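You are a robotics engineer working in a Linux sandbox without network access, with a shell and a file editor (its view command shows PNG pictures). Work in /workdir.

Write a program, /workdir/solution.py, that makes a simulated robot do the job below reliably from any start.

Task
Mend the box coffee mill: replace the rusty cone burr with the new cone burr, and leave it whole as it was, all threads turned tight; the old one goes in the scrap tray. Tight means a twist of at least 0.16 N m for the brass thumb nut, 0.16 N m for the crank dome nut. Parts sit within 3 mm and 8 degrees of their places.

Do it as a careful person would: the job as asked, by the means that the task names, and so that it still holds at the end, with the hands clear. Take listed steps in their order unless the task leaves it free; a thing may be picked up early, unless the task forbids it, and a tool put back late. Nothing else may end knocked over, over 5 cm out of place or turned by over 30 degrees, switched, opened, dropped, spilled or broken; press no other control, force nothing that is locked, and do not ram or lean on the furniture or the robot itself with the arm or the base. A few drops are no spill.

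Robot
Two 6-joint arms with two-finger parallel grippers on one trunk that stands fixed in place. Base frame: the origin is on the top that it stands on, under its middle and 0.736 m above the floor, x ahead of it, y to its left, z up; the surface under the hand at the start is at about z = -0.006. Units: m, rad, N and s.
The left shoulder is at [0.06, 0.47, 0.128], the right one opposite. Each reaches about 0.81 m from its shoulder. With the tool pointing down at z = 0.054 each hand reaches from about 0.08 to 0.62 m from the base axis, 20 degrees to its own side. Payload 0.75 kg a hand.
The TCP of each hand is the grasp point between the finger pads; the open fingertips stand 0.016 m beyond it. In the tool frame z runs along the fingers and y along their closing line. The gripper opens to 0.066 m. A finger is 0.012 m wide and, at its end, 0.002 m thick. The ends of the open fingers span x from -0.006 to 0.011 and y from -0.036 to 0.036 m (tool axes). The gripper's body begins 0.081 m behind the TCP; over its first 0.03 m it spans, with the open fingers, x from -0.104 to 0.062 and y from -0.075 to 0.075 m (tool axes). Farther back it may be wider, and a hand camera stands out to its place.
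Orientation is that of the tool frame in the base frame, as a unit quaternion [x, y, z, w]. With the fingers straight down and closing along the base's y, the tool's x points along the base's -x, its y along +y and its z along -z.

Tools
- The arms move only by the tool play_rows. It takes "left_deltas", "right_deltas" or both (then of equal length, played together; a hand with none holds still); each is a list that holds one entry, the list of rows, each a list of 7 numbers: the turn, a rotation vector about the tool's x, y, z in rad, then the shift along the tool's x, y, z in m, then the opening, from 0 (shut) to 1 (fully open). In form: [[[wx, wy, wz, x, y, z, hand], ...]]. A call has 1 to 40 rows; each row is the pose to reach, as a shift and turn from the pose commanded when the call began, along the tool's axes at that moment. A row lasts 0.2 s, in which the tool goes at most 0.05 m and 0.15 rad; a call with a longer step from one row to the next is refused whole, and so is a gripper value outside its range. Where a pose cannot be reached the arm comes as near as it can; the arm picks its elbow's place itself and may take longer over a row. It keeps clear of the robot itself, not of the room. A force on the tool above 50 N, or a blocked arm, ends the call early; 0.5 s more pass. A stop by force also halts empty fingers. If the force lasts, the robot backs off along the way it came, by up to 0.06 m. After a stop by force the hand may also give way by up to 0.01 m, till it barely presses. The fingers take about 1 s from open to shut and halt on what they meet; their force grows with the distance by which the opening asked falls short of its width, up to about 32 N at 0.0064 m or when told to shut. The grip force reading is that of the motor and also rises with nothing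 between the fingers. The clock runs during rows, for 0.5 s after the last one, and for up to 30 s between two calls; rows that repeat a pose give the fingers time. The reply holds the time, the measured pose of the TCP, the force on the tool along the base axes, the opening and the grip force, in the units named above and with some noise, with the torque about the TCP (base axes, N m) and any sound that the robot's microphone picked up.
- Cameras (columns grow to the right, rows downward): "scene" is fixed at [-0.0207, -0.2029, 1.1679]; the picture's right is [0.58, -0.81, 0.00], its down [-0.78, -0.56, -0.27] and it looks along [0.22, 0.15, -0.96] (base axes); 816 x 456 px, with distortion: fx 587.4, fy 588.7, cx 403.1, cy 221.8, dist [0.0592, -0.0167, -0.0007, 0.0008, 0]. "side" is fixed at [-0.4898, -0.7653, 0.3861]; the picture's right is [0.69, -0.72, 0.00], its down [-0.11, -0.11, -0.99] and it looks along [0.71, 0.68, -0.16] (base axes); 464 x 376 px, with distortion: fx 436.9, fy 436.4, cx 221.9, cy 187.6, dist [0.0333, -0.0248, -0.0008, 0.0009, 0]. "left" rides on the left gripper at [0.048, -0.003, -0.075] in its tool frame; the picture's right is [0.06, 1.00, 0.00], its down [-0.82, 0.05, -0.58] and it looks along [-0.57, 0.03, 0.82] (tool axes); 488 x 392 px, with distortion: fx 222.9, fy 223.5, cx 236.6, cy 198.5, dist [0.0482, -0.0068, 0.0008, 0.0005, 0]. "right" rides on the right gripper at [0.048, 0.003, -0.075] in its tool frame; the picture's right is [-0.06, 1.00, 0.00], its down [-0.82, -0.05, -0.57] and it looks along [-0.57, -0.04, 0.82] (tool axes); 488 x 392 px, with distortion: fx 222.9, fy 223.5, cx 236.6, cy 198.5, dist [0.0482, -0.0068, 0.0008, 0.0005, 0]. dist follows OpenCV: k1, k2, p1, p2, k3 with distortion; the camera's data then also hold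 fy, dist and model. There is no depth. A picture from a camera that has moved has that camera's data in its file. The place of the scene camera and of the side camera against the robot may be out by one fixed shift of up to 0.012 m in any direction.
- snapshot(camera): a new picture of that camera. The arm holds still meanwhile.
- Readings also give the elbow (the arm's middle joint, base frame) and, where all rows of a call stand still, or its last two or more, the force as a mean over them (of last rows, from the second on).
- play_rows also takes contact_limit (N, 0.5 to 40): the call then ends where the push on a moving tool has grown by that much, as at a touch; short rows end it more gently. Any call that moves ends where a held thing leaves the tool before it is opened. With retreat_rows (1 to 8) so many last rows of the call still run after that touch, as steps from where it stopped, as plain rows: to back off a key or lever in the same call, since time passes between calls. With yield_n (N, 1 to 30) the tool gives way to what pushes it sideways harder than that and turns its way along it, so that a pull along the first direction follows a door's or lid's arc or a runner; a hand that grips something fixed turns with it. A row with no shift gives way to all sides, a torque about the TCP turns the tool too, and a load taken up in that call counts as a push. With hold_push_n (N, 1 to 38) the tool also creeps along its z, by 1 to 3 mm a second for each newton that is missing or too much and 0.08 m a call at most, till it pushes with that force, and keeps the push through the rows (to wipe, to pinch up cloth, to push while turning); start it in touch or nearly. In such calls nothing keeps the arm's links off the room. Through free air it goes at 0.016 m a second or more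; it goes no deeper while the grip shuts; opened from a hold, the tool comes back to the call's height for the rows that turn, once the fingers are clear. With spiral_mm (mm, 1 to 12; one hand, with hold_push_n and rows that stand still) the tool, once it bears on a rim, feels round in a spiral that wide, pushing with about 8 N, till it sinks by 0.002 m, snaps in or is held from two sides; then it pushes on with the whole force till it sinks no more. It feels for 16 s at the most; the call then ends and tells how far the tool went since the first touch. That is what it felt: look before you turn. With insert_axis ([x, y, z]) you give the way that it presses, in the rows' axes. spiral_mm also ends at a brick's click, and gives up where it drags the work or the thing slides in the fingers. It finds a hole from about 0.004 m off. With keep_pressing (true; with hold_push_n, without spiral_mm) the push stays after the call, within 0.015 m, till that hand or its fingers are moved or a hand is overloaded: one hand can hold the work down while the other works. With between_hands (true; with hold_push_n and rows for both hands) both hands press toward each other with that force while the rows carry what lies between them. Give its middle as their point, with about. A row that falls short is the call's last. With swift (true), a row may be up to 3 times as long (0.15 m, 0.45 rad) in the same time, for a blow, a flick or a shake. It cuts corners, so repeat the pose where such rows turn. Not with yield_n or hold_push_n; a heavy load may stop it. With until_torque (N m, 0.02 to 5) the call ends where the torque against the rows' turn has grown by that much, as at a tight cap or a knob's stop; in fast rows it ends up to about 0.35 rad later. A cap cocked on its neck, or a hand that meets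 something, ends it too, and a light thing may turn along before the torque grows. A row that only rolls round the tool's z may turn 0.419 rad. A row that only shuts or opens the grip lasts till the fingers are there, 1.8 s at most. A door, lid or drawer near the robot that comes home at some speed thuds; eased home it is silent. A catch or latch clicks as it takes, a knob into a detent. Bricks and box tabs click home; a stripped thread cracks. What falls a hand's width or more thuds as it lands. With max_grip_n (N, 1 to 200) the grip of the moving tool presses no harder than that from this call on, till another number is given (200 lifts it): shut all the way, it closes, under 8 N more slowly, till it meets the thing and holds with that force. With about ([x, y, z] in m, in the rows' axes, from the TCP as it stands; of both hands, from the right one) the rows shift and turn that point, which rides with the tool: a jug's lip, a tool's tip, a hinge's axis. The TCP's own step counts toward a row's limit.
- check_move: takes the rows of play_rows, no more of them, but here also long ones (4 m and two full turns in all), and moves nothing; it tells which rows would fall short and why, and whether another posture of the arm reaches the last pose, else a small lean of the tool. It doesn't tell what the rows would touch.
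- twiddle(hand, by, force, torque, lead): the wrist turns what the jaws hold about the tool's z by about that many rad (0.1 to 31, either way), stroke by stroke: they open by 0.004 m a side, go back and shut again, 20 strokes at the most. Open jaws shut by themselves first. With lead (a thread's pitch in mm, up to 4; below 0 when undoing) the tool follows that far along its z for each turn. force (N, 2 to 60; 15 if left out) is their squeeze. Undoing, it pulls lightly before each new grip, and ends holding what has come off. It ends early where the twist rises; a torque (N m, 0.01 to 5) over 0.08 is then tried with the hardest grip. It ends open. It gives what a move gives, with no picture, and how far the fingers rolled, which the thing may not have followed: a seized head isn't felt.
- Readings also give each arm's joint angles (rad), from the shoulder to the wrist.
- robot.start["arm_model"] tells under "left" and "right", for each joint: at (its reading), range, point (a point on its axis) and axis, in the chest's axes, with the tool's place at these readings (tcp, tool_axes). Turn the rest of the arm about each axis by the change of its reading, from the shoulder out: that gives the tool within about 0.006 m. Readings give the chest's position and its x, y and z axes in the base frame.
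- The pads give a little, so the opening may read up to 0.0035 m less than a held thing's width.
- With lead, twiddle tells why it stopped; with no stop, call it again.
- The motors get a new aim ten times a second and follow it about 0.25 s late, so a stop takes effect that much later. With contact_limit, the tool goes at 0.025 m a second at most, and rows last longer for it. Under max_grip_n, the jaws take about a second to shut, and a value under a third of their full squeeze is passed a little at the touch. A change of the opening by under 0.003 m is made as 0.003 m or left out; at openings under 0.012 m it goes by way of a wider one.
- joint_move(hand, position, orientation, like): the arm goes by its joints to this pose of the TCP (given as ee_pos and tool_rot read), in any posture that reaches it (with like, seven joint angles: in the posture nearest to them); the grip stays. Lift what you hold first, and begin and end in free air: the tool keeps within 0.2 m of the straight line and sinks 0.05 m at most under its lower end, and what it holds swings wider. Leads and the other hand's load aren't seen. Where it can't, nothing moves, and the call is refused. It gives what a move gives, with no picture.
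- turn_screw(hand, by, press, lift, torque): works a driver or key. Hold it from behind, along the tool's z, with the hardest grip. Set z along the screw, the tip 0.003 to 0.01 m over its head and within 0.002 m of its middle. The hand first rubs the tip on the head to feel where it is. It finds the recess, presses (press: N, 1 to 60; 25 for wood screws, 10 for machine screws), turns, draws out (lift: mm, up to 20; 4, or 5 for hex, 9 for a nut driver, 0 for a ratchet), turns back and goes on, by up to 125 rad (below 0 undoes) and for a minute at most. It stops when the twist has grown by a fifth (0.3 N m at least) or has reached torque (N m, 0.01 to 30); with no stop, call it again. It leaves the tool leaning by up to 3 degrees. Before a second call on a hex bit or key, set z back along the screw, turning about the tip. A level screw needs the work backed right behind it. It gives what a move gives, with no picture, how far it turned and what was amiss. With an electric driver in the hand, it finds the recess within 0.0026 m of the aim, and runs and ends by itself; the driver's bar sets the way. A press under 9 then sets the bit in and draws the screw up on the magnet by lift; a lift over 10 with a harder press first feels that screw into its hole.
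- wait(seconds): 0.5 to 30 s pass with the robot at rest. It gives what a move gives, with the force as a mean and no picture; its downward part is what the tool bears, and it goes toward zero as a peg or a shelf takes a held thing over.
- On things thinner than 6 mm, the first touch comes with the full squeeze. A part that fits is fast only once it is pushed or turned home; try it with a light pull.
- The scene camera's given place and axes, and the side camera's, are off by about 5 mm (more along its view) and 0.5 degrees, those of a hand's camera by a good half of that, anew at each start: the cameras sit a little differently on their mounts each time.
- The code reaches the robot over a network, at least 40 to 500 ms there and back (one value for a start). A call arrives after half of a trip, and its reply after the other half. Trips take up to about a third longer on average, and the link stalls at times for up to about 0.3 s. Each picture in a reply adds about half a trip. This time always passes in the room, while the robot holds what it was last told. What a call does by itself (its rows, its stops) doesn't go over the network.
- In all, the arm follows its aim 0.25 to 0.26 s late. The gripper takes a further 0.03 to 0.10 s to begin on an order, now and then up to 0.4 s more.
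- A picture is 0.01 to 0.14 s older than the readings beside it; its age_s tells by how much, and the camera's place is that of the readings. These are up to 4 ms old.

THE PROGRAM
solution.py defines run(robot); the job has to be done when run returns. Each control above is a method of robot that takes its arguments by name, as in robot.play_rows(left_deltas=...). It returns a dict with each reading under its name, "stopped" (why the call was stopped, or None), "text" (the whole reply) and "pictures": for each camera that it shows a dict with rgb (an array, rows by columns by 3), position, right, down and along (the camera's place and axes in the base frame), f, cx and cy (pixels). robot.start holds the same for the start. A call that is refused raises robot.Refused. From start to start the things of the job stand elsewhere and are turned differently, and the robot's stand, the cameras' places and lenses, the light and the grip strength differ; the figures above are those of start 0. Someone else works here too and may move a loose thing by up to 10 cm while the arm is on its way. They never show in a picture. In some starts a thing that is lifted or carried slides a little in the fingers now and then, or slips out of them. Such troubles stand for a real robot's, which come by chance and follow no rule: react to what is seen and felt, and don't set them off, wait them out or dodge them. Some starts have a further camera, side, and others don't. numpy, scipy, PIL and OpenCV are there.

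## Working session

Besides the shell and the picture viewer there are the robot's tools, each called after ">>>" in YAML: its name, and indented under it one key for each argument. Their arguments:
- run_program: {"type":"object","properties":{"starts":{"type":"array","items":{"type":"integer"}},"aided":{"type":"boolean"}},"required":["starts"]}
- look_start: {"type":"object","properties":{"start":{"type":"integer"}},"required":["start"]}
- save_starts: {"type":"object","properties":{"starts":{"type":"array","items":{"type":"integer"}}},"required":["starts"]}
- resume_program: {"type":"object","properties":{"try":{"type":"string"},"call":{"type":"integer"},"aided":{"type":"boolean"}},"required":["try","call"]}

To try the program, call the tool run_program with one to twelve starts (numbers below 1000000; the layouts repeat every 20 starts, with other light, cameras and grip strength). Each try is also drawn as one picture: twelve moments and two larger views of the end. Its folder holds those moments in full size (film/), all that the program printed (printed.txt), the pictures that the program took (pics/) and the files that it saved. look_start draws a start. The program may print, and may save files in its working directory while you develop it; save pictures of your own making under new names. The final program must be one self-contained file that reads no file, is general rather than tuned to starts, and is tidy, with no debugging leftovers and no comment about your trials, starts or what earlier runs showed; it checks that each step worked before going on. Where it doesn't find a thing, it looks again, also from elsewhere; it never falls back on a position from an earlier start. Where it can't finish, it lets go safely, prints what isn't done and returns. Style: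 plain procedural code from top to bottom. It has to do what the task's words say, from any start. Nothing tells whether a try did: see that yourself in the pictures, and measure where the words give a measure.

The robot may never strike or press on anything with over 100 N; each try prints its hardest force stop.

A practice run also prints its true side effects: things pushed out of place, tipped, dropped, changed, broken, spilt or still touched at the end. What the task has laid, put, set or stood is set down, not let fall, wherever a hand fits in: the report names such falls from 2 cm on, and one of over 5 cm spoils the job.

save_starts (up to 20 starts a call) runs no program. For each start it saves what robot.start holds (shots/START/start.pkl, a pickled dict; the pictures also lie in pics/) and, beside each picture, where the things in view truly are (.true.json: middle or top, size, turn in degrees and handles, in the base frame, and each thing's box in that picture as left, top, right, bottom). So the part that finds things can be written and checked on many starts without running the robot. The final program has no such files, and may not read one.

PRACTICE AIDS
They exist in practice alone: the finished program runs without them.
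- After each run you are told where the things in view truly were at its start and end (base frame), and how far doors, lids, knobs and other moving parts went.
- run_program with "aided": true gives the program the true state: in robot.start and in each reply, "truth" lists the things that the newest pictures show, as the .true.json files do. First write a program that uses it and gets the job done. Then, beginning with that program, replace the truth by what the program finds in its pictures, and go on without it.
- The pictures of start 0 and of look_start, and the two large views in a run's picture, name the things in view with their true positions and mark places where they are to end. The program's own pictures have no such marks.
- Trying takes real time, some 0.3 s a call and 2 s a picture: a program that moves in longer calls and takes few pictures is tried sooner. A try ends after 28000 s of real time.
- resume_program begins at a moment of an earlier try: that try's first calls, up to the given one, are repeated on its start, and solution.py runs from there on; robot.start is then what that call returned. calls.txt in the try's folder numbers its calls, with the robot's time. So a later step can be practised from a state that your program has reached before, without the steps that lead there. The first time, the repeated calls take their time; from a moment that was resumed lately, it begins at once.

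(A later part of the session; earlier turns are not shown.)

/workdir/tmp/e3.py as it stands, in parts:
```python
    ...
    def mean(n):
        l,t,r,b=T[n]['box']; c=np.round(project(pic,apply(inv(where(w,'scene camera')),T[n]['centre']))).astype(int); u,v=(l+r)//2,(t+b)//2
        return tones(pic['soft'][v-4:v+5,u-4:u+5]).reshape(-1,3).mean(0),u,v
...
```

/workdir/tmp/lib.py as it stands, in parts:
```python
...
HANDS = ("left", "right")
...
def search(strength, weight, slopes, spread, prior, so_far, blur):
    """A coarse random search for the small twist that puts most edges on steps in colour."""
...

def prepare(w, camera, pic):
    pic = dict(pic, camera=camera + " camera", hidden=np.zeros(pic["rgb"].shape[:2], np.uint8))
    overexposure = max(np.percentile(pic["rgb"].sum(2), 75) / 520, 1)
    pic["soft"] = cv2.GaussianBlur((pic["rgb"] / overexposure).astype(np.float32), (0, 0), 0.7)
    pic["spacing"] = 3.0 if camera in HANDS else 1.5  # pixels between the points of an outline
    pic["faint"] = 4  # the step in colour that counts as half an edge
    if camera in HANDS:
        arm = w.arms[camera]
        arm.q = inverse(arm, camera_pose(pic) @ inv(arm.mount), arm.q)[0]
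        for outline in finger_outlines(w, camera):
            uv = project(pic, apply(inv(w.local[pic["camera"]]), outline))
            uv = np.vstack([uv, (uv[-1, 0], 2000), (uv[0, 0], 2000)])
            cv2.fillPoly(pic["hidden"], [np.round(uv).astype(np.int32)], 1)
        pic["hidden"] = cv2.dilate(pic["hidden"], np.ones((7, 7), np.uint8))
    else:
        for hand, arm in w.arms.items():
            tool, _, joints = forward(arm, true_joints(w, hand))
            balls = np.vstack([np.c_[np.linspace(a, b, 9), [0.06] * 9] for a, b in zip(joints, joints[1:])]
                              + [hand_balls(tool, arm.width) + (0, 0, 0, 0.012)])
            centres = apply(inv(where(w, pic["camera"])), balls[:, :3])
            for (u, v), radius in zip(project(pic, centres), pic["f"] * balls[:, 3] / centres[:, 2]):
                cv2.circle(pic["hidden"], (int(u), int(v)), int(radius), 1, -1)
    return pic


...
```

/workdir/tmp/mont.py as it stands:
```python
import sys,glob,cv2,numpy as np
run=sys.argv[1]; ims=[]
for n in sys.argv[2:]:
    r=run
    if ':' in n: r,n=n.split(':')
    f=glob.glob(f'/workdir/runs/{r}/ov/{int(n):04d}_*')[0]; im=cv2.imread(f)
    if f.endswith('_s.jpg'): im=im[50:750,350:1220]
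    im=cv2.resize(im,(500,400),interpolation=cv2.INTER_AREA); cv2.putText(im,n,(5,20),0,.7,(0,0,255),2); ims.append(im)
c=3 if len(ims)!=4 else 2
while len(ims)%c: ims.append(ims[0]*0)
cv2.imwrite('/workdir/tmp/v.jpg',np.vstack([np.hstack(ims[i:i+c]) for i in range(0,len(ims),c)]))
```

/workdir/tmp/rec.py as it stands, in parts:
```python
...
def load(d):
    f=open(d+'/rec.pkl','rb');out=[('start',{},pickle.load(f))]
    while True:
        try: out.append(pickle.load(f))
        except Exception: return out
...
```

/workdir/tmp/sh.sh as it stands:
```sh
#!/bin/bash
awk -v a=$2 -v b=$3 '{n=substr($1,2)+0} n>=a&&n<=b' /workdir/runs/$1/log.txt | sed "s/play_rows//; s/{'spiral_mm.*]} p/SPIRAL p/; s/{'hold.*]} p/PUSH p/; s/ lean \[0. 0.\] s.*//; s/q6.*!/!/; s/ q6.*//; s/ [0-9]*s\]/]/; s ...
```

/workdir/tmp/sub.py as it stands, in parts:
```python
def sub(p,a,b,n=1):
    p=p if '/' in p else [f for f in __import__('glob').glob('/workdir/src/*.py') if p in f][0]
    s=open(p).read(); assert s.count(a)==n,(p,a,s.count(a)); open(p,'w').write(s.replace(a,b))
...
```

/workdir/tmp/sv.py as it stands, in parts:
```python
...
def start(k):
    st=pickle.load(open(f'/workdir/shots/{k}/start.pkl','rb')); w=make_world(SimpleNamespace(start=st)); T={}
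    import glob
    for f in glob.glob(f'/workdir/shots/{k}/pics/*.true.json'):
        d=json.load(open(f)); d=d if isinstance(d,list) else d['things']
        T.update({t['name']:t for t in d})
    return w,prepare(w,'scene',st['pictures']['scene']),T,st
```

View /workdir/tmp/v.jpg

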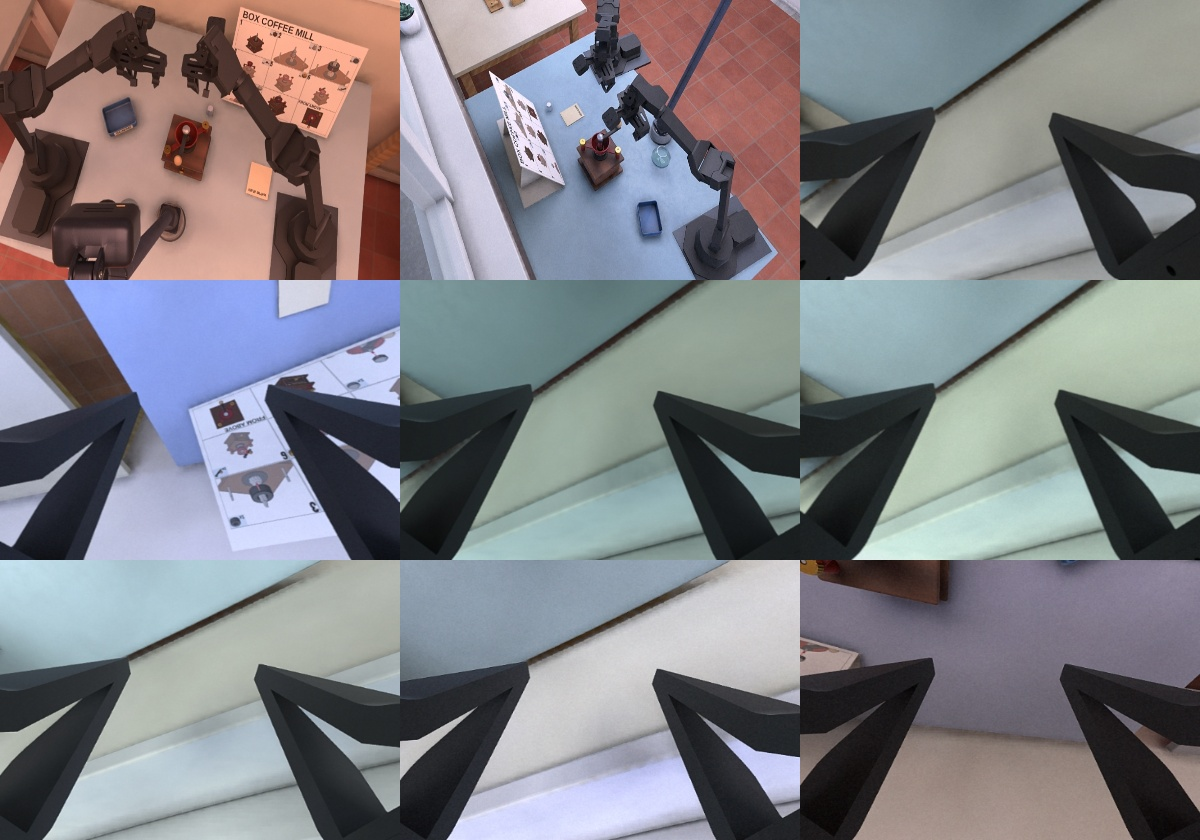

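```bash
cd /workdir/tmp; export OMP_NUM_THREADS=1; cat sub.py; cat > ed.py <<'E'
from sub import *
sub('40_','''def prepare(w, camera, pic):
    pic = dict(pic, camera=camera + " camera", hidden=np.zeros(pic["rgb"].shape[:2], np.uint8))
    overexposure = max(np.percentile(pic["rgb"].sum(2), 75) / 520, 1)
    pic["soft"] = cv2.GaussianBlur((pic["rgb"] / overexposure).astype(np.float32), (0, 0), 0.7)
''','''def white_balance(w, camera):
    """Gains that tone down a strong colour cast, judged by the table in the camera's first picture."""
    eighths = cv2.resize(w.robot.start["pictures"][camera]["rgb"], (80, 80))[:, 20:60]
    cast = np.log((np.median(eighths[10:40] if camera in HANDS else eighths[20:60], axis=(0, 1)) + 1) / TABLE_COLOUR)
    cast -= cast.mean()
    return np.exp(np.clip(cast, -0.12, 0.12) - cast)


def prepare(w, camera, pic):
    pic = dict(pic, camera=camera + " camera", hidden=np.zeros(pic["rgb"].shape[:2], np.uint8))
    gains = white_balance(w, camera) / max(np.percentile(pic["rgb"].sum(2), 75) / 520, 1)
    pic["soft"] = cv2.GaussianBlur((pic["rgb"] * gains).astype(np.float32), (0, 0), 0.7)
''')
E
./sh.sh 060_start159 60 135 | cut -c1-210
```

```text
def sub(p,a,b,n=1):
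    p=p if '/' in p else [f for f in __import__('glob').glob('/workdir/src/*.py') if p in f][0]
    s=open(p).read(); assert s.count(a)==n,(p,a,s.count(a)); open(p,'w').write(s.replace(a,b))
def put(name,text):
    "replace a whole top-level function"
    import re,glob
    for p in glob.glob('/workdir/src/*.py'):
        s=open(p).read(); m=re.search(r'^def %s\(.*?(?=^\S|\Z)'%name,s,re.S|re.M)
        if m:
            open(p,'w').write(s[:m.start()]+(text.strip('\n')+('\n\n\n' if name!='run' else '\n') if text else '')+s[m.end():]); return
    raise KeyError(name)
[60] . l 3 [ 2.2 2.2 -0. -2.7 -2. 16.3] p [337.3 11.2 206.3] F [7.3, -12.8, 6.1] Tz -0.02 w 0.0359
[61] . l 1 [ 0.5 0.6 0.1 -2.3 1.6 9.6] p [337.1 8.3 203.6] F [-7.5, 13.9, -6.4] Tz -0.02 w 0.0359
[62] . l 1 [-0. 0.2 -0.1 4.8 -1.2 -6.4] p [335.5 9.7 199.8] F [9.1, -16.1, 4.8] Tz 0.02 w 0.0359
[63] . l 1 [-0.1 -0.2 -0. -0.4 3.3 1.1] p [338.1 11. 204.6] F [-6.9, 10.7, -5.8] Tz -0.02 w 0.0359
[64] . l 30 [0. 0. 0. 0. 0. 0.] p [340.1 11.4 205.1] F [4.6, -8.7, 4.3] Tz -0.01 w 0.0364
[65] see l mill OK 0.37 chi 1.3 [334.9 4.6 -2.3] yaw 7.8
[65] see l dome nut OK 0.66 chi 0.9 rel -0.0d [0. 0. 1.4] tilt 0.0 
[66] . l 1 [-0.5 -0.5 0. -4.2 -3.8 -1.8] p [336.5 7. 203.4] F [7.3, -13.3, 6.1] Tz -0.01 w 0.0364
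[67] . l 1 [ 1. 0.7 -0.2 3.5 2.5 5.8] p [338.5 10.1 202. ] F [-6.5, 10.0, -4.8] Tz 0.02 w 0.0364
[68] . l 30 [0. 0. 0. 0. 0. 0.] p [338.6 10.7 203.9] F [-9.1, 13.9, -7.6] Tz 0.02 w 0.0359
[69] see l mill OK 0.34 chi 1.2 [335.1 4.4 -2.2] yaw 7.7
[69] see l dome nut OK 0.69 chi 1.4 rel -0.0d [0. 0. 2.3] tilt 0.0 
[70] . l 1 [-1. -0.6 0.2 -2.7 -2.5 -5.7] p [337.3 8.5 199.7] F [6.0, -9.6, 2.2] Tz -0.07 w 0.0359
[71] . l 1 [ -1.8 -2.5 0. 2.8 1.1 -19.6] p [336.6 9.4 219. ] F [8.9, -14.7, 4.4] Tz 0.05 w 0.0359
[72] . l 3 [ 2.9 3.3 0.1 0.6 -0.1 29.1] p [337.4 9.7 202.7] F [-5.7, 9.2, -4.0] Tz 0.0 w 0.0359
[73] . l 1 [-0.5 -0.6 -0. 0.1 -0.6 -6.5] p [338. 9.6 202.4] F [-5.1, 7.9, -5.7] Tz 0.0 w 0.0359
[74] . l 30 [0. 0. 0. 0. 0. 0.] p [338.2 11.1 206.5] F [-8.1, 13.9, -6.0] Tz 0.0 w 0.0357
[75] see l mill OK 0.34 chi 0.8 [335.4 3.9 -2.2] yaw 7.7
[75] see l dome nut OK 0.70 chi 0.9 rel -0.0d [0. 0. 3.] tilt 0.0 
[76] . l 1 [ 0. 0.6 0.1 -3.1 -0.5 4. ] p [338.3 9.4 203.4] F [-8.3, 14.9, -5.9] Tz -0.06 w 0.0357
[77] . l 1 [-0.4 -0.7 -0. 1. 0.4 -6.6] p [338.7 8.5 200.1] F [10.2, -17.3, 5.7] Tz -0.04 w 0.0357
[78] . l 30 [0. 0. 0. 0. 0. 0.] p [337.3 8.2 206. ] F [-7.0, 10.6, -5.8] Tz -0.02 w 0.036
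[79] see l mill OK 0.36 chi 0.8 [335.6 3.8 -2.2] yaw 7.7
[79] see l dome nut OK 0.67 chi 0.9 rel -0.0d [0. 0. 3.6] tilt 0.0 
[80] . l 1 [ 0.6 0.6 -0.3 0.2 1.4 7.4] p [337.6 8.3 198. ] F [6.2, -11.0, 5.1] Tz 0.01 w 0.036
[81] . l 1 [ -2.6 -3.1 -0.1 1.8 -0.1 -27.7] p [337.9 8.8 215. ] F [0.7, -2.0, -2.8] Tz 0.05 w 0.036
[82] . l 2 [ 2.4 3. 0.2 0.3 -1.4 25.5] p [337.6 9.7 205.4] F [-8.7, 15.8, -7.5] Tz -0.03 w 0.036
[83] . l 1 [ 0.4 0.1 -0.1 -1.1 0.3 2.1] p [338.6 7.9 202.9] F [-7.2, 13.7, -6.2] Tz 0.03 w 0.036
[84] . l 1 [-0.6 -0.5 -0. 0.7 -0.1 -6.4] p [338.9 7.2 198.7] F [-1.7, 2.3, -4.2] Tz -0.02 w 0.036
[85] . l 30 [0. 0. 0. 0. 0. 0.] p [339. 7.3 200.7] F [-5.0, 8.1, -4.9] Tz -0.04 w 0.036
[86] see l mill OK 0.37 chi 0.7 [335.9 3.4 -2.2] yaw 8.0
[86] see l dome nut OK 0.68 chi 0.7 rel -0.0d [0. 0. 4.1] tilt 0.0 
[87] . l 1 [ -2.5 -2.6 0.1 2.3 -0.8 -22.7] p [337. 11.9 221.3] F [10.5, -17.4, 6.9] Tz -0.01 w 0.036
[88] . l 4 [ 1.8 1.6 -0.4 -2.2 -0.2 19. ] p [338.7 8. 200.5] F [11.6, -19.4, 6.8] Tz 0.07 w 0.036
[89] . l 1 [ -2.3 -1.6 -0. -0.3 1.1 -20.2] p [340.1 8.9 218.3] F [0.1, -1.4, -4.9] Tz -0.08 w 0.036
[90] . l 3 [ 2.3 1.7 0.1 0.7 -5. 19. ] p [337.4 9.7 202.1] F [10.5, -17.9, 6.4] Tz 0.0 w 0.036
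[91] . l 1 [ 0.5 0.5 0.1 -1.9 3.2 10.6] p [338. 8.2 202.1] F [-5.1, 9.6, -3.6] Tz 0.04 w 0.036
[92] . l 1 [-0.4 -0.3 -0. 0.9 -0.7 -6. ] p [338.2 7.4 208.7] F [-9.1, 13.8, -6.4] Tz 0.03 w 0.036
[93] . l 30 [0. 0. 0. 0. 0. 0.] p [338.7 7.6 207.1] F [1.8, -3.4, 2.0] Tz 0.02 w 0.0362
[94] see l mill OK 0.35 chi 0.5 [336. 3.5 -2.2] yaw 8.0
[94] see l dome nut OK 0.66 chi 0.8 rel -0.0d [0. 0. 4.6] tilt 0.0 
[95] . l 1 [-0.6 -0.4 0.5 2.5 -1.2 -6.1] p [337.4 8.2 201.9] F [11.7, -18.8, 7.5] Tz 0.01 w 0.0362
[96] . l 1 [ 1. 1. -0.7 -0.1 1.9 10.1] p [336.5 9.1 205.7] F [-6.2, 11.2, -4.7] Tz 0.02 w 0.0362
[97] . l 1 [-0.2 -0. 0. -0.4 2.6 2.2] p [339.1 7.8 203. ] F [-9.2, 15.7, -7.0] Tz 0.02 w 0.0362
[98] . l 1 [-0.3 -0.4 0.1 0.4 -1.4 -6.1] p [339.1 7.9 203. ] F [1.0, -1.6, -0.2] Tz 0.0 w 0.0362
[99] . l 30 [0. 0. 0. 0. 0. 0.] p [340. 8.6 203.9] F [5.7, -9.0, 4.3] Tz 0.03 w 0.0364
[100] see l mill OK 0.35 chi 1.9 [336.7 3.4 -2.3] yaw 8.0
[100] see l dome nut OK 0.70 chi 0.5 rel -0.0d [0. 0. 5.1] tilt 0.0 
[101] . l 1 [-0.1 0.2 0.5 0.5 -1.9 -1.2] p [339.8 8.9 201.9] F [7.7, -14.1, 5.8] Tz 0.0 w 0.0364
[102] . l 30 [0. 0. 0. 0. 0. 0.] p [337.7 9. 201.5] F [4.3, -7.8, 2.6] Tz 0.02 w 0.0359
[103] see l mill OK 0.34 chi 1.3 [336.4 3.6 -2.3] yaw 8.4
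[103] see l dome nut OK 0.67 chi 1.6 rel -0.0d [0. 0. 6.] tilt 0.0 
[104] . l 1 [-0.3 -0.8 -1.1 -0.6 3.3 -1.5] p [340.8 8.9 201.3] F [3.0, -5.7, 0.6] Tz 0.0 w 0.0359
[105] . l 1 [-0. 0.8 0.6 -0.9 -3.3 0.1] p [338.6 8.5 204.4] F [-4.4, 7.7, -5.5] Tz 0.01 w 0.0359
[106] . l 30 [0. 0. 0. 0. 0. 0.] p [338. 7.6 207. ] F [5.8, -10.8, 6.4] Tz 0.03 w 0.0359
[107] see l mill OK 0.34 chi 1.3 [336.9 3.5 -2.3] yaw 8.0
[107] see l dome nut OK 0.67 chi 0.4 rel -0.0d [0. 0. 6.4] tilt 0.0 
[108] . l 1 [-0.1 -1. -0. 2.2 2.1 -2.7] p [340.1 8.3 202.4] F [11.8, -18.6, 7.0] Tz 0.05 w 0.0359
[109] . l 1 [ 0.4 0.6 -0. -1. -0.4 6.2] p [340.5 8.7 202.8] F [-5.9, 9.4, -7.0] Tz -0.01 w 0.0359
[110] . l 30 [0. 0. 0. 0. 0. 0.] p [340.1 8.6 200.9] F [9.0, -15.2, 5.6] Tz 0.0 w 0.0364
[111] see l mill OK 0.34 chi 1.3 [336.9 3.5 -2.3] yaw 8.5
[111] see l dome nut OK 0.67 chi 1.1 rel -0.0d [0. 0. 7.3] tilt 0.0 
[112] . l 30 [0. 0. 0. 0. 0. 0.] p [339.4 8.1 201.1] F [1.4, -2.5, 0.3] Tz 0.03 w 0.0359
[113] see l mill OK 0.33 chi 1.6 [337.1 3.5 -2.2] yaw 8.6
[113] see l dome nut OK 0.68 chi 1.5 rel -0.0d [0. 0. 8.1] tilt 0.0 
[114] . l 30 [0. 0. 0. 0. 0. 0.] p [339.9 10.4 204.8] F [6.5, -10.9, 8.9] Tz 0.01 w 0.0 !{'stopped': 'stopped in row 24 (left hand): the hel
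[114] TROUBLE stopped in row 24 (left hand): the held thing left the tool; the commanded pose is now the measured one ['attempt', 'put_aside
[114] >> recover dome nut
[114] >> clear_hands
[115] . l 26 [ -1.8 4.6 -47. 394.1 200.3 -137.4] p [236.7 448.4 321.3] F [3.6, -1.1, 4.4] Tz 0.01 w 0.036
[116] >> find_again mill
[117] . l 20 [ -1. -0.4 80.2 -107.1 -331.7 50.5] p [324.2 115.7 263.5] F [-6.5, 8.7, -5.3] Tz 0.01 w 0.066
[118] see l mill OK 0.48 chi 4.8 [344.7 -13.4 -1.6] yaw 21.0
[118] >> find_again dome nut
[119] . l 19 [ 1. 1.3 -80.8 341.8 -49.7 -46.8] p [236. 444.9 318.5] F [3.9, -1.2, 4.0] Tz 0.02 w 0.066
[120] . r 22 [ -8.9 -8.7 -40. -73.4 392.4 -5.7] p [301. -40.6 325.3] F [-7.7, -12.5, -10.7] Tz -0.01 w 0.066
[121] see r mill OK 0.56 chi 0.9 [345.1 -13.9 -1.5] yaw 21.4
[121] see r dome nut OK 0.77 chi 0.7 rel 0.0d [0.2 0.4 6.9] tilt 0.1 
[121] >> put_aside dome nut
[122] . r 22 [ 8.8 8.2 39.7 304.3 -251.4 -78.8] p [ 244. -441.2 320.3] F [4.6, 1.6, 5.7] Tz 0.01 w 0.066
[123] plan dome nut table right cost 10.4 other 18.2 heading 21 lean 0 (array([1. , 0.7, 0.6, 0. , 1.8, 0.6]), np.float64(0.0698131700797731
[124] . r 25 [ -14.5 -11.6 -20.7 -118.3 427.4 36.2] p [343.8 -10.6 288.4] F [-4.5, -7.2, -3.9] Tz -0.03 w 0.036
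[125] see r mill OK 0.62 chi 1.0 [345.3 -14. -1.5] yaw 21.7
[125] see r dome nut OK 0.75 chi 0.5 rel -0.0d [0.2 0.6 7.2] tilt 0.1 
[126] . r 4 [ 2.8 4.7 -0.9 10.9 -6.5 27.3] p [342.5 -7.9 247.4] F [10.5, 17.8, 7.7] Tz -0.06 w 0.036
[127] see r mill OK 0.58 chi 1.3 [344.9 -14.2 -1.5] yaw 21.2
[127] see r dome nut OK 0.71 chi 0.6 rel -0.0d [0.1 0.6 7.7] tilt 0.2 
[128] . r 2 [ 4.1 5. 0.8 1.4 -4.4 31.9] p [344.2 -8.1 228.1] F [-6.9, -10.9, -5.2] Tz 0.03 w 0.036
[129] . r 3 [ 0.4 1.9 -0.2 1.3 0.5 15. ] p [343.6 -5.4 210.6] F [-10.1, -14.6, -6.6] Tz -0.04 w 0.036
[130] . r 1 [ -0.1 -1.4 0.2 1.2 -2.6 -14.6] p [344.2 -7.7 212.3] F [4.1, 5.8, -1.5] Tz 0.01 w 0.036
[131] see r mill OK 0.55 chi 1.0 [345.3 -13.8 -1.5] yaw 21.0
[131] see r dome nut OK 0.64 chi 0.7 rel 0.0d [-0. 0.6 8. ] tilt 0.4 
[131] >> undo_nut right dome nut
[131] >> wring_nut right dome nut -1
[132] . r 6 [ 1.4 1.4 46.2 0.7 0.9 20.8] p [344.9 -6.3 207.3] F [1.9, 2.6, 4.1] Tz 0.0 w 0.036
[133] . r 1 [ 0.9 0.1 0.1 -0.2 -2.1 2.9] p [343.4 -8.4 200.1] F [-8.0, -11.4, -5.3] Tz 0.0 w 0.036
[134] . r 1 [ -5.4 -0.9 -0.4 -0.4 1.1 -32.2] p [344.2 -7.3 222.4] F [11.4, 17.3, 7.8] Tz -0.02 w 0.036
[135] . r 3 [ 3.5 0.6 0.3 0.1 -2.2 17.1] p [344.7 -6. 203.4] F [11.2, 18.1, 7.1] Tz 0.07 w 0.036
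```

```bash
cd /workdir/tmp; ./sh.sh 060_start159 136 215 | cut -c1-190
```

```text
[136] . r 1 [ 0.6 0.1 -0.1 0. 0.4 5.7] p [343.9 -7.2 206.8] F [4.7, 8.3, 3.8] Tz 0.02 w 0.036
[137] . r 2 [0. 0. 0. 0. 0. 0.] p [343.9 -7.2 206.8] F [-5.3, -9.7, -1.2] Tz -0.05 w 0.024
[138] . r 1 [ 0.6 0.1 0. 0.1 -1. 4. ] p [343.9 -7.1 206.8] F [2.9, 3.4, 4.9] Tz -0.02 w 0.024
[139] . r 4 [ 0. 0. -4. 0. 0. 0.] p [343.9 -7.1 206.8] F [2.6, 4.1, 5.7] Tz -0.01 w 0.024
[140] . r 4 [ 0. 0. -4. 0. 0. 0.] p [343.8 -7.4 206.9] F [2.4, 3.9, 1.7] Tz -0.03 w 0.024
[141] . r 4 [ 0. 0. -4. 0. 0. 0.] p [343.8 -7. 206.8] F [9.0, 14.1, 11.9] Tz -0.01 w 0.024
[142] . r 4 [ 0. 0. -4. 0. 0. 0.] p [343.7 -7.3 206.9] F [2.5, 4.2, 2.8] Tz -0.02 w 0.024
[143] . r 4 [ 0. 0. -4. 0. 0. 0.] p [343.7 -7.3 206.9] F [1.0, 3.4, 0.6] Tz 0.0 w 0.024
[144] . r 4 [ 0. 0. -4. 0. 0. 0.] p [343.7 -7.1 207. ] F [8.4, 14.9, 12.7] Tz -0.01 w 0.024
[145] . r 4 [ 0. 0. -4. 0. 0. 0.] p [343.6 -7.4 207. ] F [-7.6, -12.0, -1.4] Tz -0.01 w 0.024
[146] . r 4 [ 0. 0. -4. 0. 0. 0.] p [343.9 -7.1 207. ] F [8.3, 14.7, 12.2] Tz 0.01 w 0.024
[146] twists 0 [ 0. -1.1 -2.5 -1.2 -1.8 0.3 -1.5 -0.7 0.5]
[147] . r 1 [ -1.4 -1.2 -0. -0.4 0.7 -14.7] p [343.5 -7.7 209.8] F [-2.4, -2.5, -6.6] Tz -0.01 w 0.024
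[148] . r 2 [0. 0. 0. 0. 0. 0.] p [343. -8.7 212.2] F [-3.3, -6.7, -5.2] Tz 0.05 w 0.036
[149] see r mill OK 0.60 chi 1.1 [345.2 -13.9 -1.5] yaw 21.4
[149] see r dome nut OK 0.65 chi 0.7 rel 0.0d [-0. 0.6 7.7] tilt 0.4 
[150] . r 4 [ 1.3 0.1 31.5 -1.4 3. 17.4] p [346.6 -6.1 206.8] F [-5.4, -9.3, -3.0] Tz -0.04 w 0.036
[151] . r 1 [ 0.7 0.8 0.4 3.4 -1.5 0.7] p [343.5 -6.2 204.5] F [-9.1, -15.6, -7.1] Tz -0.01 w 0.036
[152] . r 1 [-0.7 -0.3 -0. -1.1 -0.7 -6.2] p [343.5 -5.1 204. ] F [7.8, 11.8, 4.5] Tz -0.02 w 0.036
[153] . r 30 [0. 0. 0. 0. 0. 0.] p [343.9 -5.7 202.6] F [8.5, 13.8, 4.9] Tz 0.0 w 0.0359
[154] see r mill NO 0.17 chi 3.1 [344.9 -14. -1.5] yaw 21.4
[154] TROUBLE the mill is not where it was expected ['attempt', 'put_aside', 'pick_up', 'undo_nut', 'spin_nut', 'look']
[154] >> recover dome nut
[154] >> clear_hands
[155] . r 26 [ 5. -0.1 -24.5 -67.6 -426.5 -149.9] p [ 241.5 -438.5 321.2] F [5.2, 2.0, 4.5] Tz -0.06 w 0.0359
[156] >> find_again mill
[157] . l 22 [ -0.5 -1.6 40.7 -48.9 -386.6 43.8] p [264. 59.3 263.3] F [-5.1, 11.0, -6.6] Tz -0.02 w 0.066
[158] see l mill NO 0.17 chi 0.7 [344.9 -14. -1.5] yaw 21.4
[158] >> find mill
[159] . l 22 [ 0.1 1.8 -40.2 287.7 265.3 -47.7] p [238.4 446.2 318.6] F [4.1, -0.9, 4.8] Tz -0.03 w 0.066
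[160] sighting mill 0.43 [348.9 -12.3 -1. ] yaw 80.6 lean [0. 0.]
[160] >> confirm mill
[161] . r 19 [ -2.3 -0.6 -80.5 -102.1 326.1 55.3] p [ 328.4 -110.5 267.5] F [-6.4, -10.3, -5.6] Tz -0.05 w 0.0658
[162] see r mill OK 0.60 chi 0.9 [348.6 -12.6 -1.6] yaw 80.4
[162] see s mill OK 0.57 chi 1.2 [349.5 -12.5 -1.8] yaw 80.6
[162] >> find_again dome nut
[163] . r 13 [ 0.9 -11. 40.4 -61.7 33.3 -58.2] p [303.6 -46. 326.5] F [-7.7, -13.1, -10.6] Tz 0.04 w 0.0658
[164] see r mill OK 0.60 chi 0.9 [349.2 -12.9 -2. ] yaw 80.5
[164] see r dome nut OK 0.82 chi 0.5 rel -0.0d [-0.3 0.3 7.9] tilt 0.2 
[164] >> put_aside dome nut
[165] . r 22 [ 7.9 8. 39.7 303. -244.7 -71.7] p [ 243.6 -435.7 318.5] F [4.6, 1.8, 5.1] Tz -0.01 w 0.0658
[166] plan dome nut table right cost 14.6 other 18.1 heading 65 lean 0 (array([ 1. , 0.7, 0.5, -0. , 1.8, -0.1]), np.float64(0.0698131700797
[167] . r 25 [ -8.7 -17. -64.9 -119.6 423. 38.3] p [343.2 -10.7 289.2] F [-8.6, -12.8, -7.4] Tz -0.02 w 0.0359
[168] see r mill OK 0.60 chi 0.8 [349. -12.8 -1.9] yaw 80.5
[168] see r dome nut OK 0.75 chi 0.4 rel -0.0d [-0.2 0.4 7.8] tilt 0.3 
[169] . r 4 [-1.4 7.4 0.2 13.1 1.6 43.6] p [345.8 -5.7 249.7] F [-1.5, -1.7, 0.9] Tz -0.02 w 0.0359
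[170] see r mill OK 0.63 chi 0.7 [348.8 -12.8 -2. ] yaw 80.4
[170] see r dome nut OK 0.83 chi 0.3 rel -0.0d [-0.2 0.3 7.9] tilt 0.4 
[171] . r 3 [0.2 1.6 0.1 3.9 0. 6. ] p [347.2 -5.1 223.2] F [12.0, 17.2, 6.6] Tz 0.04 w 0.0359
[172] . r 2 [-0.5 1.7 -0.5 2.7 1.5 11.4] p [344.7 -6.6 217.3] F [7.0, 11.7, 5.5] Tz -0.05 w 0.0359
[173] . r 1 [-0.1 1.1 0.4 -1.8 -2.1 12.5] p [345.9 -5.9 211.5] F [-6.2, -9.8, -2.8] Tz 0.01 w 0.0359
[174] see r mill OK 0.61 chi 0.8 [348.7 -12.9 -2. ] yaw 80.4
[174] see r dome nut OK 0.69 chi 0.8 rel -0.0d [-0.2 0.2 8. ] tilt 0.7 
[174] >> undo_nut right dome nut
[174] >> wring_nut right dome nut -1
[175] . r 6 [ 0.1 2.7 46.1 -0.2 -1.3 5.6] p [348.6 -4.8 206.4] F [-8.8, -12.8, -5.6] Tz -0.03 w 0.0359
[176] . r 1 [ -0.8 -1.1 -0.2 3.6 0.7 -11.2] p [347.4 -5.7 204.1] F [11.8, 18.8, 7.6] Tz 0.0 w 0.0359
[177] . r 1 [ 0.4 0.5 -0. -0.7 -0.4 5.7] p [347.7 -5.1 203.4] F [9.5, 15.0, 6.3] Tz 0.06 w 0.0359
[178] . r 2 [0. 0. 0. 0. 0. 0.] p [346.6 -6.6 210.8] F [-8.4, -14.4, -0.2] Tz 0.03 w 0.024
[179] . r 1 [-0.4 -0.5 -0. 0.5 -0.3 -6.2] p [347. -6. 208.8] F [10.3, 14.9, 5.1] Tz 0.02 w 0.024
[180] . r 4 [ 0. 0. -4. 0. 0. 0.] p [347. -6. 208.8] F [8.3, 14.1, 5.2] Tz -0.01 w 0.024
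[181] . r 4 [ 0. 0. -4. 0. 0. 0.] p [346.5 -6.5 208.3] F [-0.2, 0.1, 0.4] Tz 0.0 w 0.024
[182] . r 4 [ 0. 0. -4. 0. 0. 0.] p [346.6 -7.6 212. ] F [0.8, 0.8, -0.7] Tz 0.0 w 0.024
[183] . r 4 [ 0. 0. -4. 0. 0. 0.] p [346.5 -6.5 210.3] F [4.2, 6.7, -1.0] Tz 0.0 w 0.024
[184] . r 4 [ 0. 0. -4. 0. 0. 0.] p [346. -7.3 211.9] F [-4.9, -7.4, -5.2] Tz 0.0 w 0.024
[185] . r 4 [ 0. 0. -4. 0. 0. 0.] p [345.9 -7.5 215.2] F [-7.6, -11.0, -6.4] Tz 0.01 w 0.024
[186] . r 4 [ 0. 0. -4. 0. 0. 0.] p [345.9 -7.4 214.8] F [-8.1, -11.8, -6.5] Tz -0.01 w 0.024
[187] . r 4 [ 0. 0. -4. 0. 0. 0.] p [346.5 -6.8 214.7] F [-3.5, -5.1, -2.9] Tz 0.0 w 0.024
[187] twists 0 [ 0. -1.4 0. -0.6 -0.3 -0.3 0.7 -1.1 -0.9]
[188] . r 2 [0. 0. 0. 0. 0. 0.] p [346.2 -7.7 215.3] F [-6.9, -11.3, -6.8] Tz -0.03 w 0.0359
[189] see r mill OK 0.61 chi 0.8 [348.7 -13.2 -2. ] yaw 80.4
[189] see r dome nut OK 0.71 chi 0.6 rel -0.0d [-0.2 0.2 8. ] tilt 0.7 
[190] . r 4 [ 0.4 1.1 31.8 -1.9 2.8 14.4] p [345.1 -3.5 206.1] F [-7.1, -11.0, -4.4] Tz 0.08 w 0.0359
[191] . r 1 [ 0.2 0.5 0.3 -0.9 -3.2 0.3] p [346.6 -4.9 201.7] F [-3.3, -3.0, -2.4] Tz -0.02 w 0.0359
[192] . r 1 [ -2.3 -3.5 -0.6 1.8 1.2 -27. ] p [346.6 -5.1 217.4] F [11.5, 18.9, 7.4] Tz 0.03 w 0.0359
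[193] . r 3 [ 2.5 3.1 0. 1.7 -0.3 25.3] p [346. -6.2 205.5] F [-2.5, -4.8, -0.7] Tz 0.0 w 0.0359
[194] . r 1 [-0.7 -0.7 0.1 -0.4 -0.3 -7.6] p [345.7 -5.9 208.3] F [-4.6, -7.9, -5.1] Tz -0.01 w 0.0359
[195] . r 30 [0. 0. 0. 0. 0. 0.] p [345.8 -5.4 210.5] F [3.9, 5.9, 3.3] Tz 0.02 w 0.0364
[196] see r mill OK JUMP(0.09) 0.29 chi 2.1 [-0. 0.2 -4.8 7. 1. -1.3] [349.2 -5.7 -2.1] yaw 75.6
[196] see r dome nut OK 0.50 chi 0.5 rel -0.0d [-0.2 0.2 7.9] tilt 0.7 
[197] . r 1 [-1.9 -1.9 5. -0.7 7.1 0.5] p [344.8 2.6 199.6] F [11.3, 19.2, 6.2] Tz 0.01 w 0.0364
[198] . r 1 [ -1.8 -2.7 0.4 -5.2 -0.4 -22.5] p [348. 3.2 218.4] F [2.1, 2.6, -4.3] Tz 0.01 w 0.0364
[199] . r 3 [ 1.7 2.4 -0.6 6.8 -2.4 18. ] p [345. -0.8 203.9] F [11.8, 18.9, 5.9] Tz 0.01 w 0.0364
[200] . r 1 [ 0.8 0.7 0. -2.3 2.2 13.3] p [345.1 2.3 204.2] F [-8.9, -15.0, -6.5] Tz 0.04 w 0.0364
[201] . r 1 [-0.5 -0.5 0. -0. -0.4 -6.3] p [345.8 3.5 202.8] F [8.8, 14.2, 5.7] Tz 0.02 w 0.0364
[202] . r 30 [0. 0. 0. 0. 0. 0.] p [345.8 2.1 204.9] F [-5.8, -7.2, -4.8] Tz -0.03 w 0.0359
[203] see r mill OK 0.30 chi 2.5 [349.1 -5.2 -2.4] yaw 75.2
[203] see r dome nut OK 0.19 chi 1.0 rel -0.0d [-0.2 0.2 7.4] tilt 0.7 
[204] . r 30 [0. 0. 0. 0. 0. 0.] p [344.9 2.7 203.9] F [-5.3, -7.5, -4.4] Tz 0.01 w 0.0357
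[205] see r mill OK 0.28 chi 3.2 [348.5 -4.1 -2.3] yaw 75.7
[205] see r dome nut NO 0.16 chi 0.9 rel -0.0d [-0.2 0.2 7. ] tilt 0.7 
[205] TROUBLE the dome nut is not where it was expected ['attempt', 'put_aside', 'pick_up', 'undo_nut', 'spin_nut', 'look']
[205] >> recover dome nut
[205] >> clear_hands
[206] . r 26 [ 6.9 3.6 14.8 215.9 -375.8 -171.9] p [ 243. -439. 319.5] F [5.8, 1.4, 5.2] Tz 0.0 w 0.0357
[207] >> find_again mill
[208] . l 24 [ -1. -1.2 99.7 -153.5 -333.1 39.6] p [369.5 107.5 266.2] F [-9.0, 11.8, -8.8] Tz 0.02 w 0.066
[209] see l mill NO 0.24 chi 1.5 [348.5 -4.1 -2.3] yaw 75.7
[209] >> find mill
[210] . l 24 [ 0.6 0.2 -100.1 302.9 -204.2 -42.9] p [239.6 446.9 318.5] F [3.0, -0.1, 3.5] Tz -0.05 w 0.066
[211] sighting mill 0.45 [349.5 -3.9 -1.9] yaw -13.8 lean [0. 0.]
[211] >> confirm mill
[212] . l 23 [ -0.2 -0.7 20. -32.2 -410.1 40.7] p [252.9 38.1 268.9] F [-4.9, 14.2, -9.0] Tz -0.05 w 0.066
[213] see l mill OK 0.56 chi 1.5 [349.1 -4. -2.2] yaw -14.2
[213] see s mill OK 0.59 chi 1.2 [350. -3.9 -2.4] yaw -13.9
[213] >> find_again dome nut
[214] . l 23 [ -0.2 1.1 -19.5 171. 373.1 -39.8] p [238.5 446.3 317.2] F [4.2, -0.6, 5.7] Tz 0.06 w 0.066
[215] . r 24 [-15.8 -11.1 -19.5 -71.7 418.2 -4.2] p [294.4 -20.1 325.4] F [-6.7, -12.7, -9.6] Tz 0.05 w 0.0656
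```

```bash
cd /workdir/tmp; cat > ttop.py <<'E'
import glob,re,numpy as np,pickle,os
rows={}
for d in sorted(glob.glob('/workdir/runs/0[456][05672]_start*')):
    if d.split('/')[-1][:3] not in ('045','046','050','052','057','060'): continue
    L=open(d+'/log.txt').read().splitlines()
    cur=None
    for l in L:
        m=re.search(r'>> undo_nut (\w+) (.*nut)',l)
        if m: cur=dict(part=m.group(2),h=[],yaw=[],xy=[],n=int(l[1:].split()[0])); continue
        if cur:
            m=re.search(r'see \w '+cur['part']+r' OK.*rel .*\[\s*(\S+)\s+(\S+)\s+([-\d.]+)\s*\]',l)
            if m: cur['h'].append(float(m.group(3)))
            m=re.search(r'see \w mill OK.*\[\s*(\S+)\s+(\S+)\s+([-\d.]+)\s*\] yaw (\S+)',l)
            if m: cur['yaw'].append(float(m.group(4))); cur['xy'].append((float(m.group(1)),float(m.group(2))))
            if '>> take_hold' in l or 'TROUBLE' in l:
                sc=np.nan
                try:
                    f=sorted(x for x in os.listdir(d+'/st') if x[0] in '01')[-1]; sc=pickle.load(open(d+'/st/'+f,'rb'))['scale']
                except Exception as e: pass
                rows.setdefault('dome' if 'dome' in cur['part'] else 'thumb',[]).append((d.split('/')[-1],cur,sc,'TROUBLE' in l)); cur=None
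for k,v in rows.items():
    top=np.array([np.mean(c['h'][-3:]) for _,c,s,t in v if not t]); sc=np.array([s for _,c,s,t in v if not t])
    print(k,len(v),'top',np.percentile(top,[0,5,25,50,75,95,100]).round(2),'scaled',np.nanpercentile(top/sc,[0,5,25,50,75,95,100]).round(2))
    print(' spins',np.percentile([len(c['h']) for _,c,s,t in v],[0,25,50,75,100]))
    for n,c,s,t in v:
        dy=np.diff(c['yaw']) if len(c['yaw'])>1 else np.zeros(1); dx=np.linalg.norm(np.diff(c['xy'],axis=0),axis=1) if len(c['xy'])>1 else np.zeros(1)
        if t or np.abs(dy).max()>6 or dx.max()>9: print('  ',n,c['n'],c['part'],'T' if t else '',np.round(c['h'],1).tolist()[-7:],'dyaw',dy.round(0).tolist()[-7:],'dx',dx.round(0).tolist()[-7:])
E
python3 ttop.py | cut -c1-230
```

```text
dome 70 top [5.1  5.67 6.32 7.2  7.62 8.19 8.43] scaled [5.35 5.94 6.35 7.22 7.56 7.9  8.09]
 spins [ 1. 12. 14. 14. 15.]
   060_start159 42 dome nut T [4.1, 4.6, 5.1, 6.0, 6.4, 7.3, 8.1] dyaw [0.0, 0.0, 0.0, 0.0, -0.0, 0.0, 0.0] dx [0.0, 0.0, 1.0, 0.0, 1.0, 0.0, 0.0]
   060_start159 131 dome nut T [7.7] dyaw [0.0] dx [0.0]
   060_start159 174 dome nut T [8.0, 7.9, 7.4] dyaw [-5.0, -0.0, 0.0] dx [8.0, 1.0, 1.0]
thumb 134 top [2.73 4.24 5.46 6.   6.67 7.26 7.97] scaled [2.82 4.46 5.5  6.05 6.59 7.11 7.56]
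 spins [ 4. 11. 12. 13. 16.]
   050_start116 159 near thumb nut T [2.5, 3.1, 4.2, 4.8, 5.5, 6.0, 6.2] dyaw [-0.0, -0.0, 2.0, 0.0, 0.0, -0.0, 1.0] dx [0.0, 1.0, 2.0, 0.0, 0.0, 0.0, 7.0]
   057_start145 134 near thumb nut T [-0.1, -0.0, 0.3, 1.1, 1.9, 2.3, 3.3] dyaw [-0.0, 0.0, 0.0, 0.0, 0.0, 0.0] dx [0.0, 1.0, 0.0, 0.0, 0.0, 0.0]
   060_start155 210 far thumb nut  [2.6, 3.0, 3.7, 4.6, 4.9, 4.4, 4.1] dyaw [1.0, 0.0, 1.0, 1.0, 0.0, 11.0, -0.0] dx [1.0, 0.0, 1.0, 1.0, 0.0, 13.0, 0.0]
```

```bash
cd /workdir/tmp; export OMP_NUM_THREADS=1; python3 mont.py 060_start159 111 113 149 154 189 196 >/dev/null 2>&1; ls -la v.jpg; grep -n "^11[34]\|^ *11[34]\b" ../runs/060_start159/calls.txt | cut -c1-300
```

```text
-rw-r--r-- 1 agent agent 342827 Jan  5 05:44 v.jpg
113:113 265.1 s snapshot
114:114 273.0 s play_rows
```

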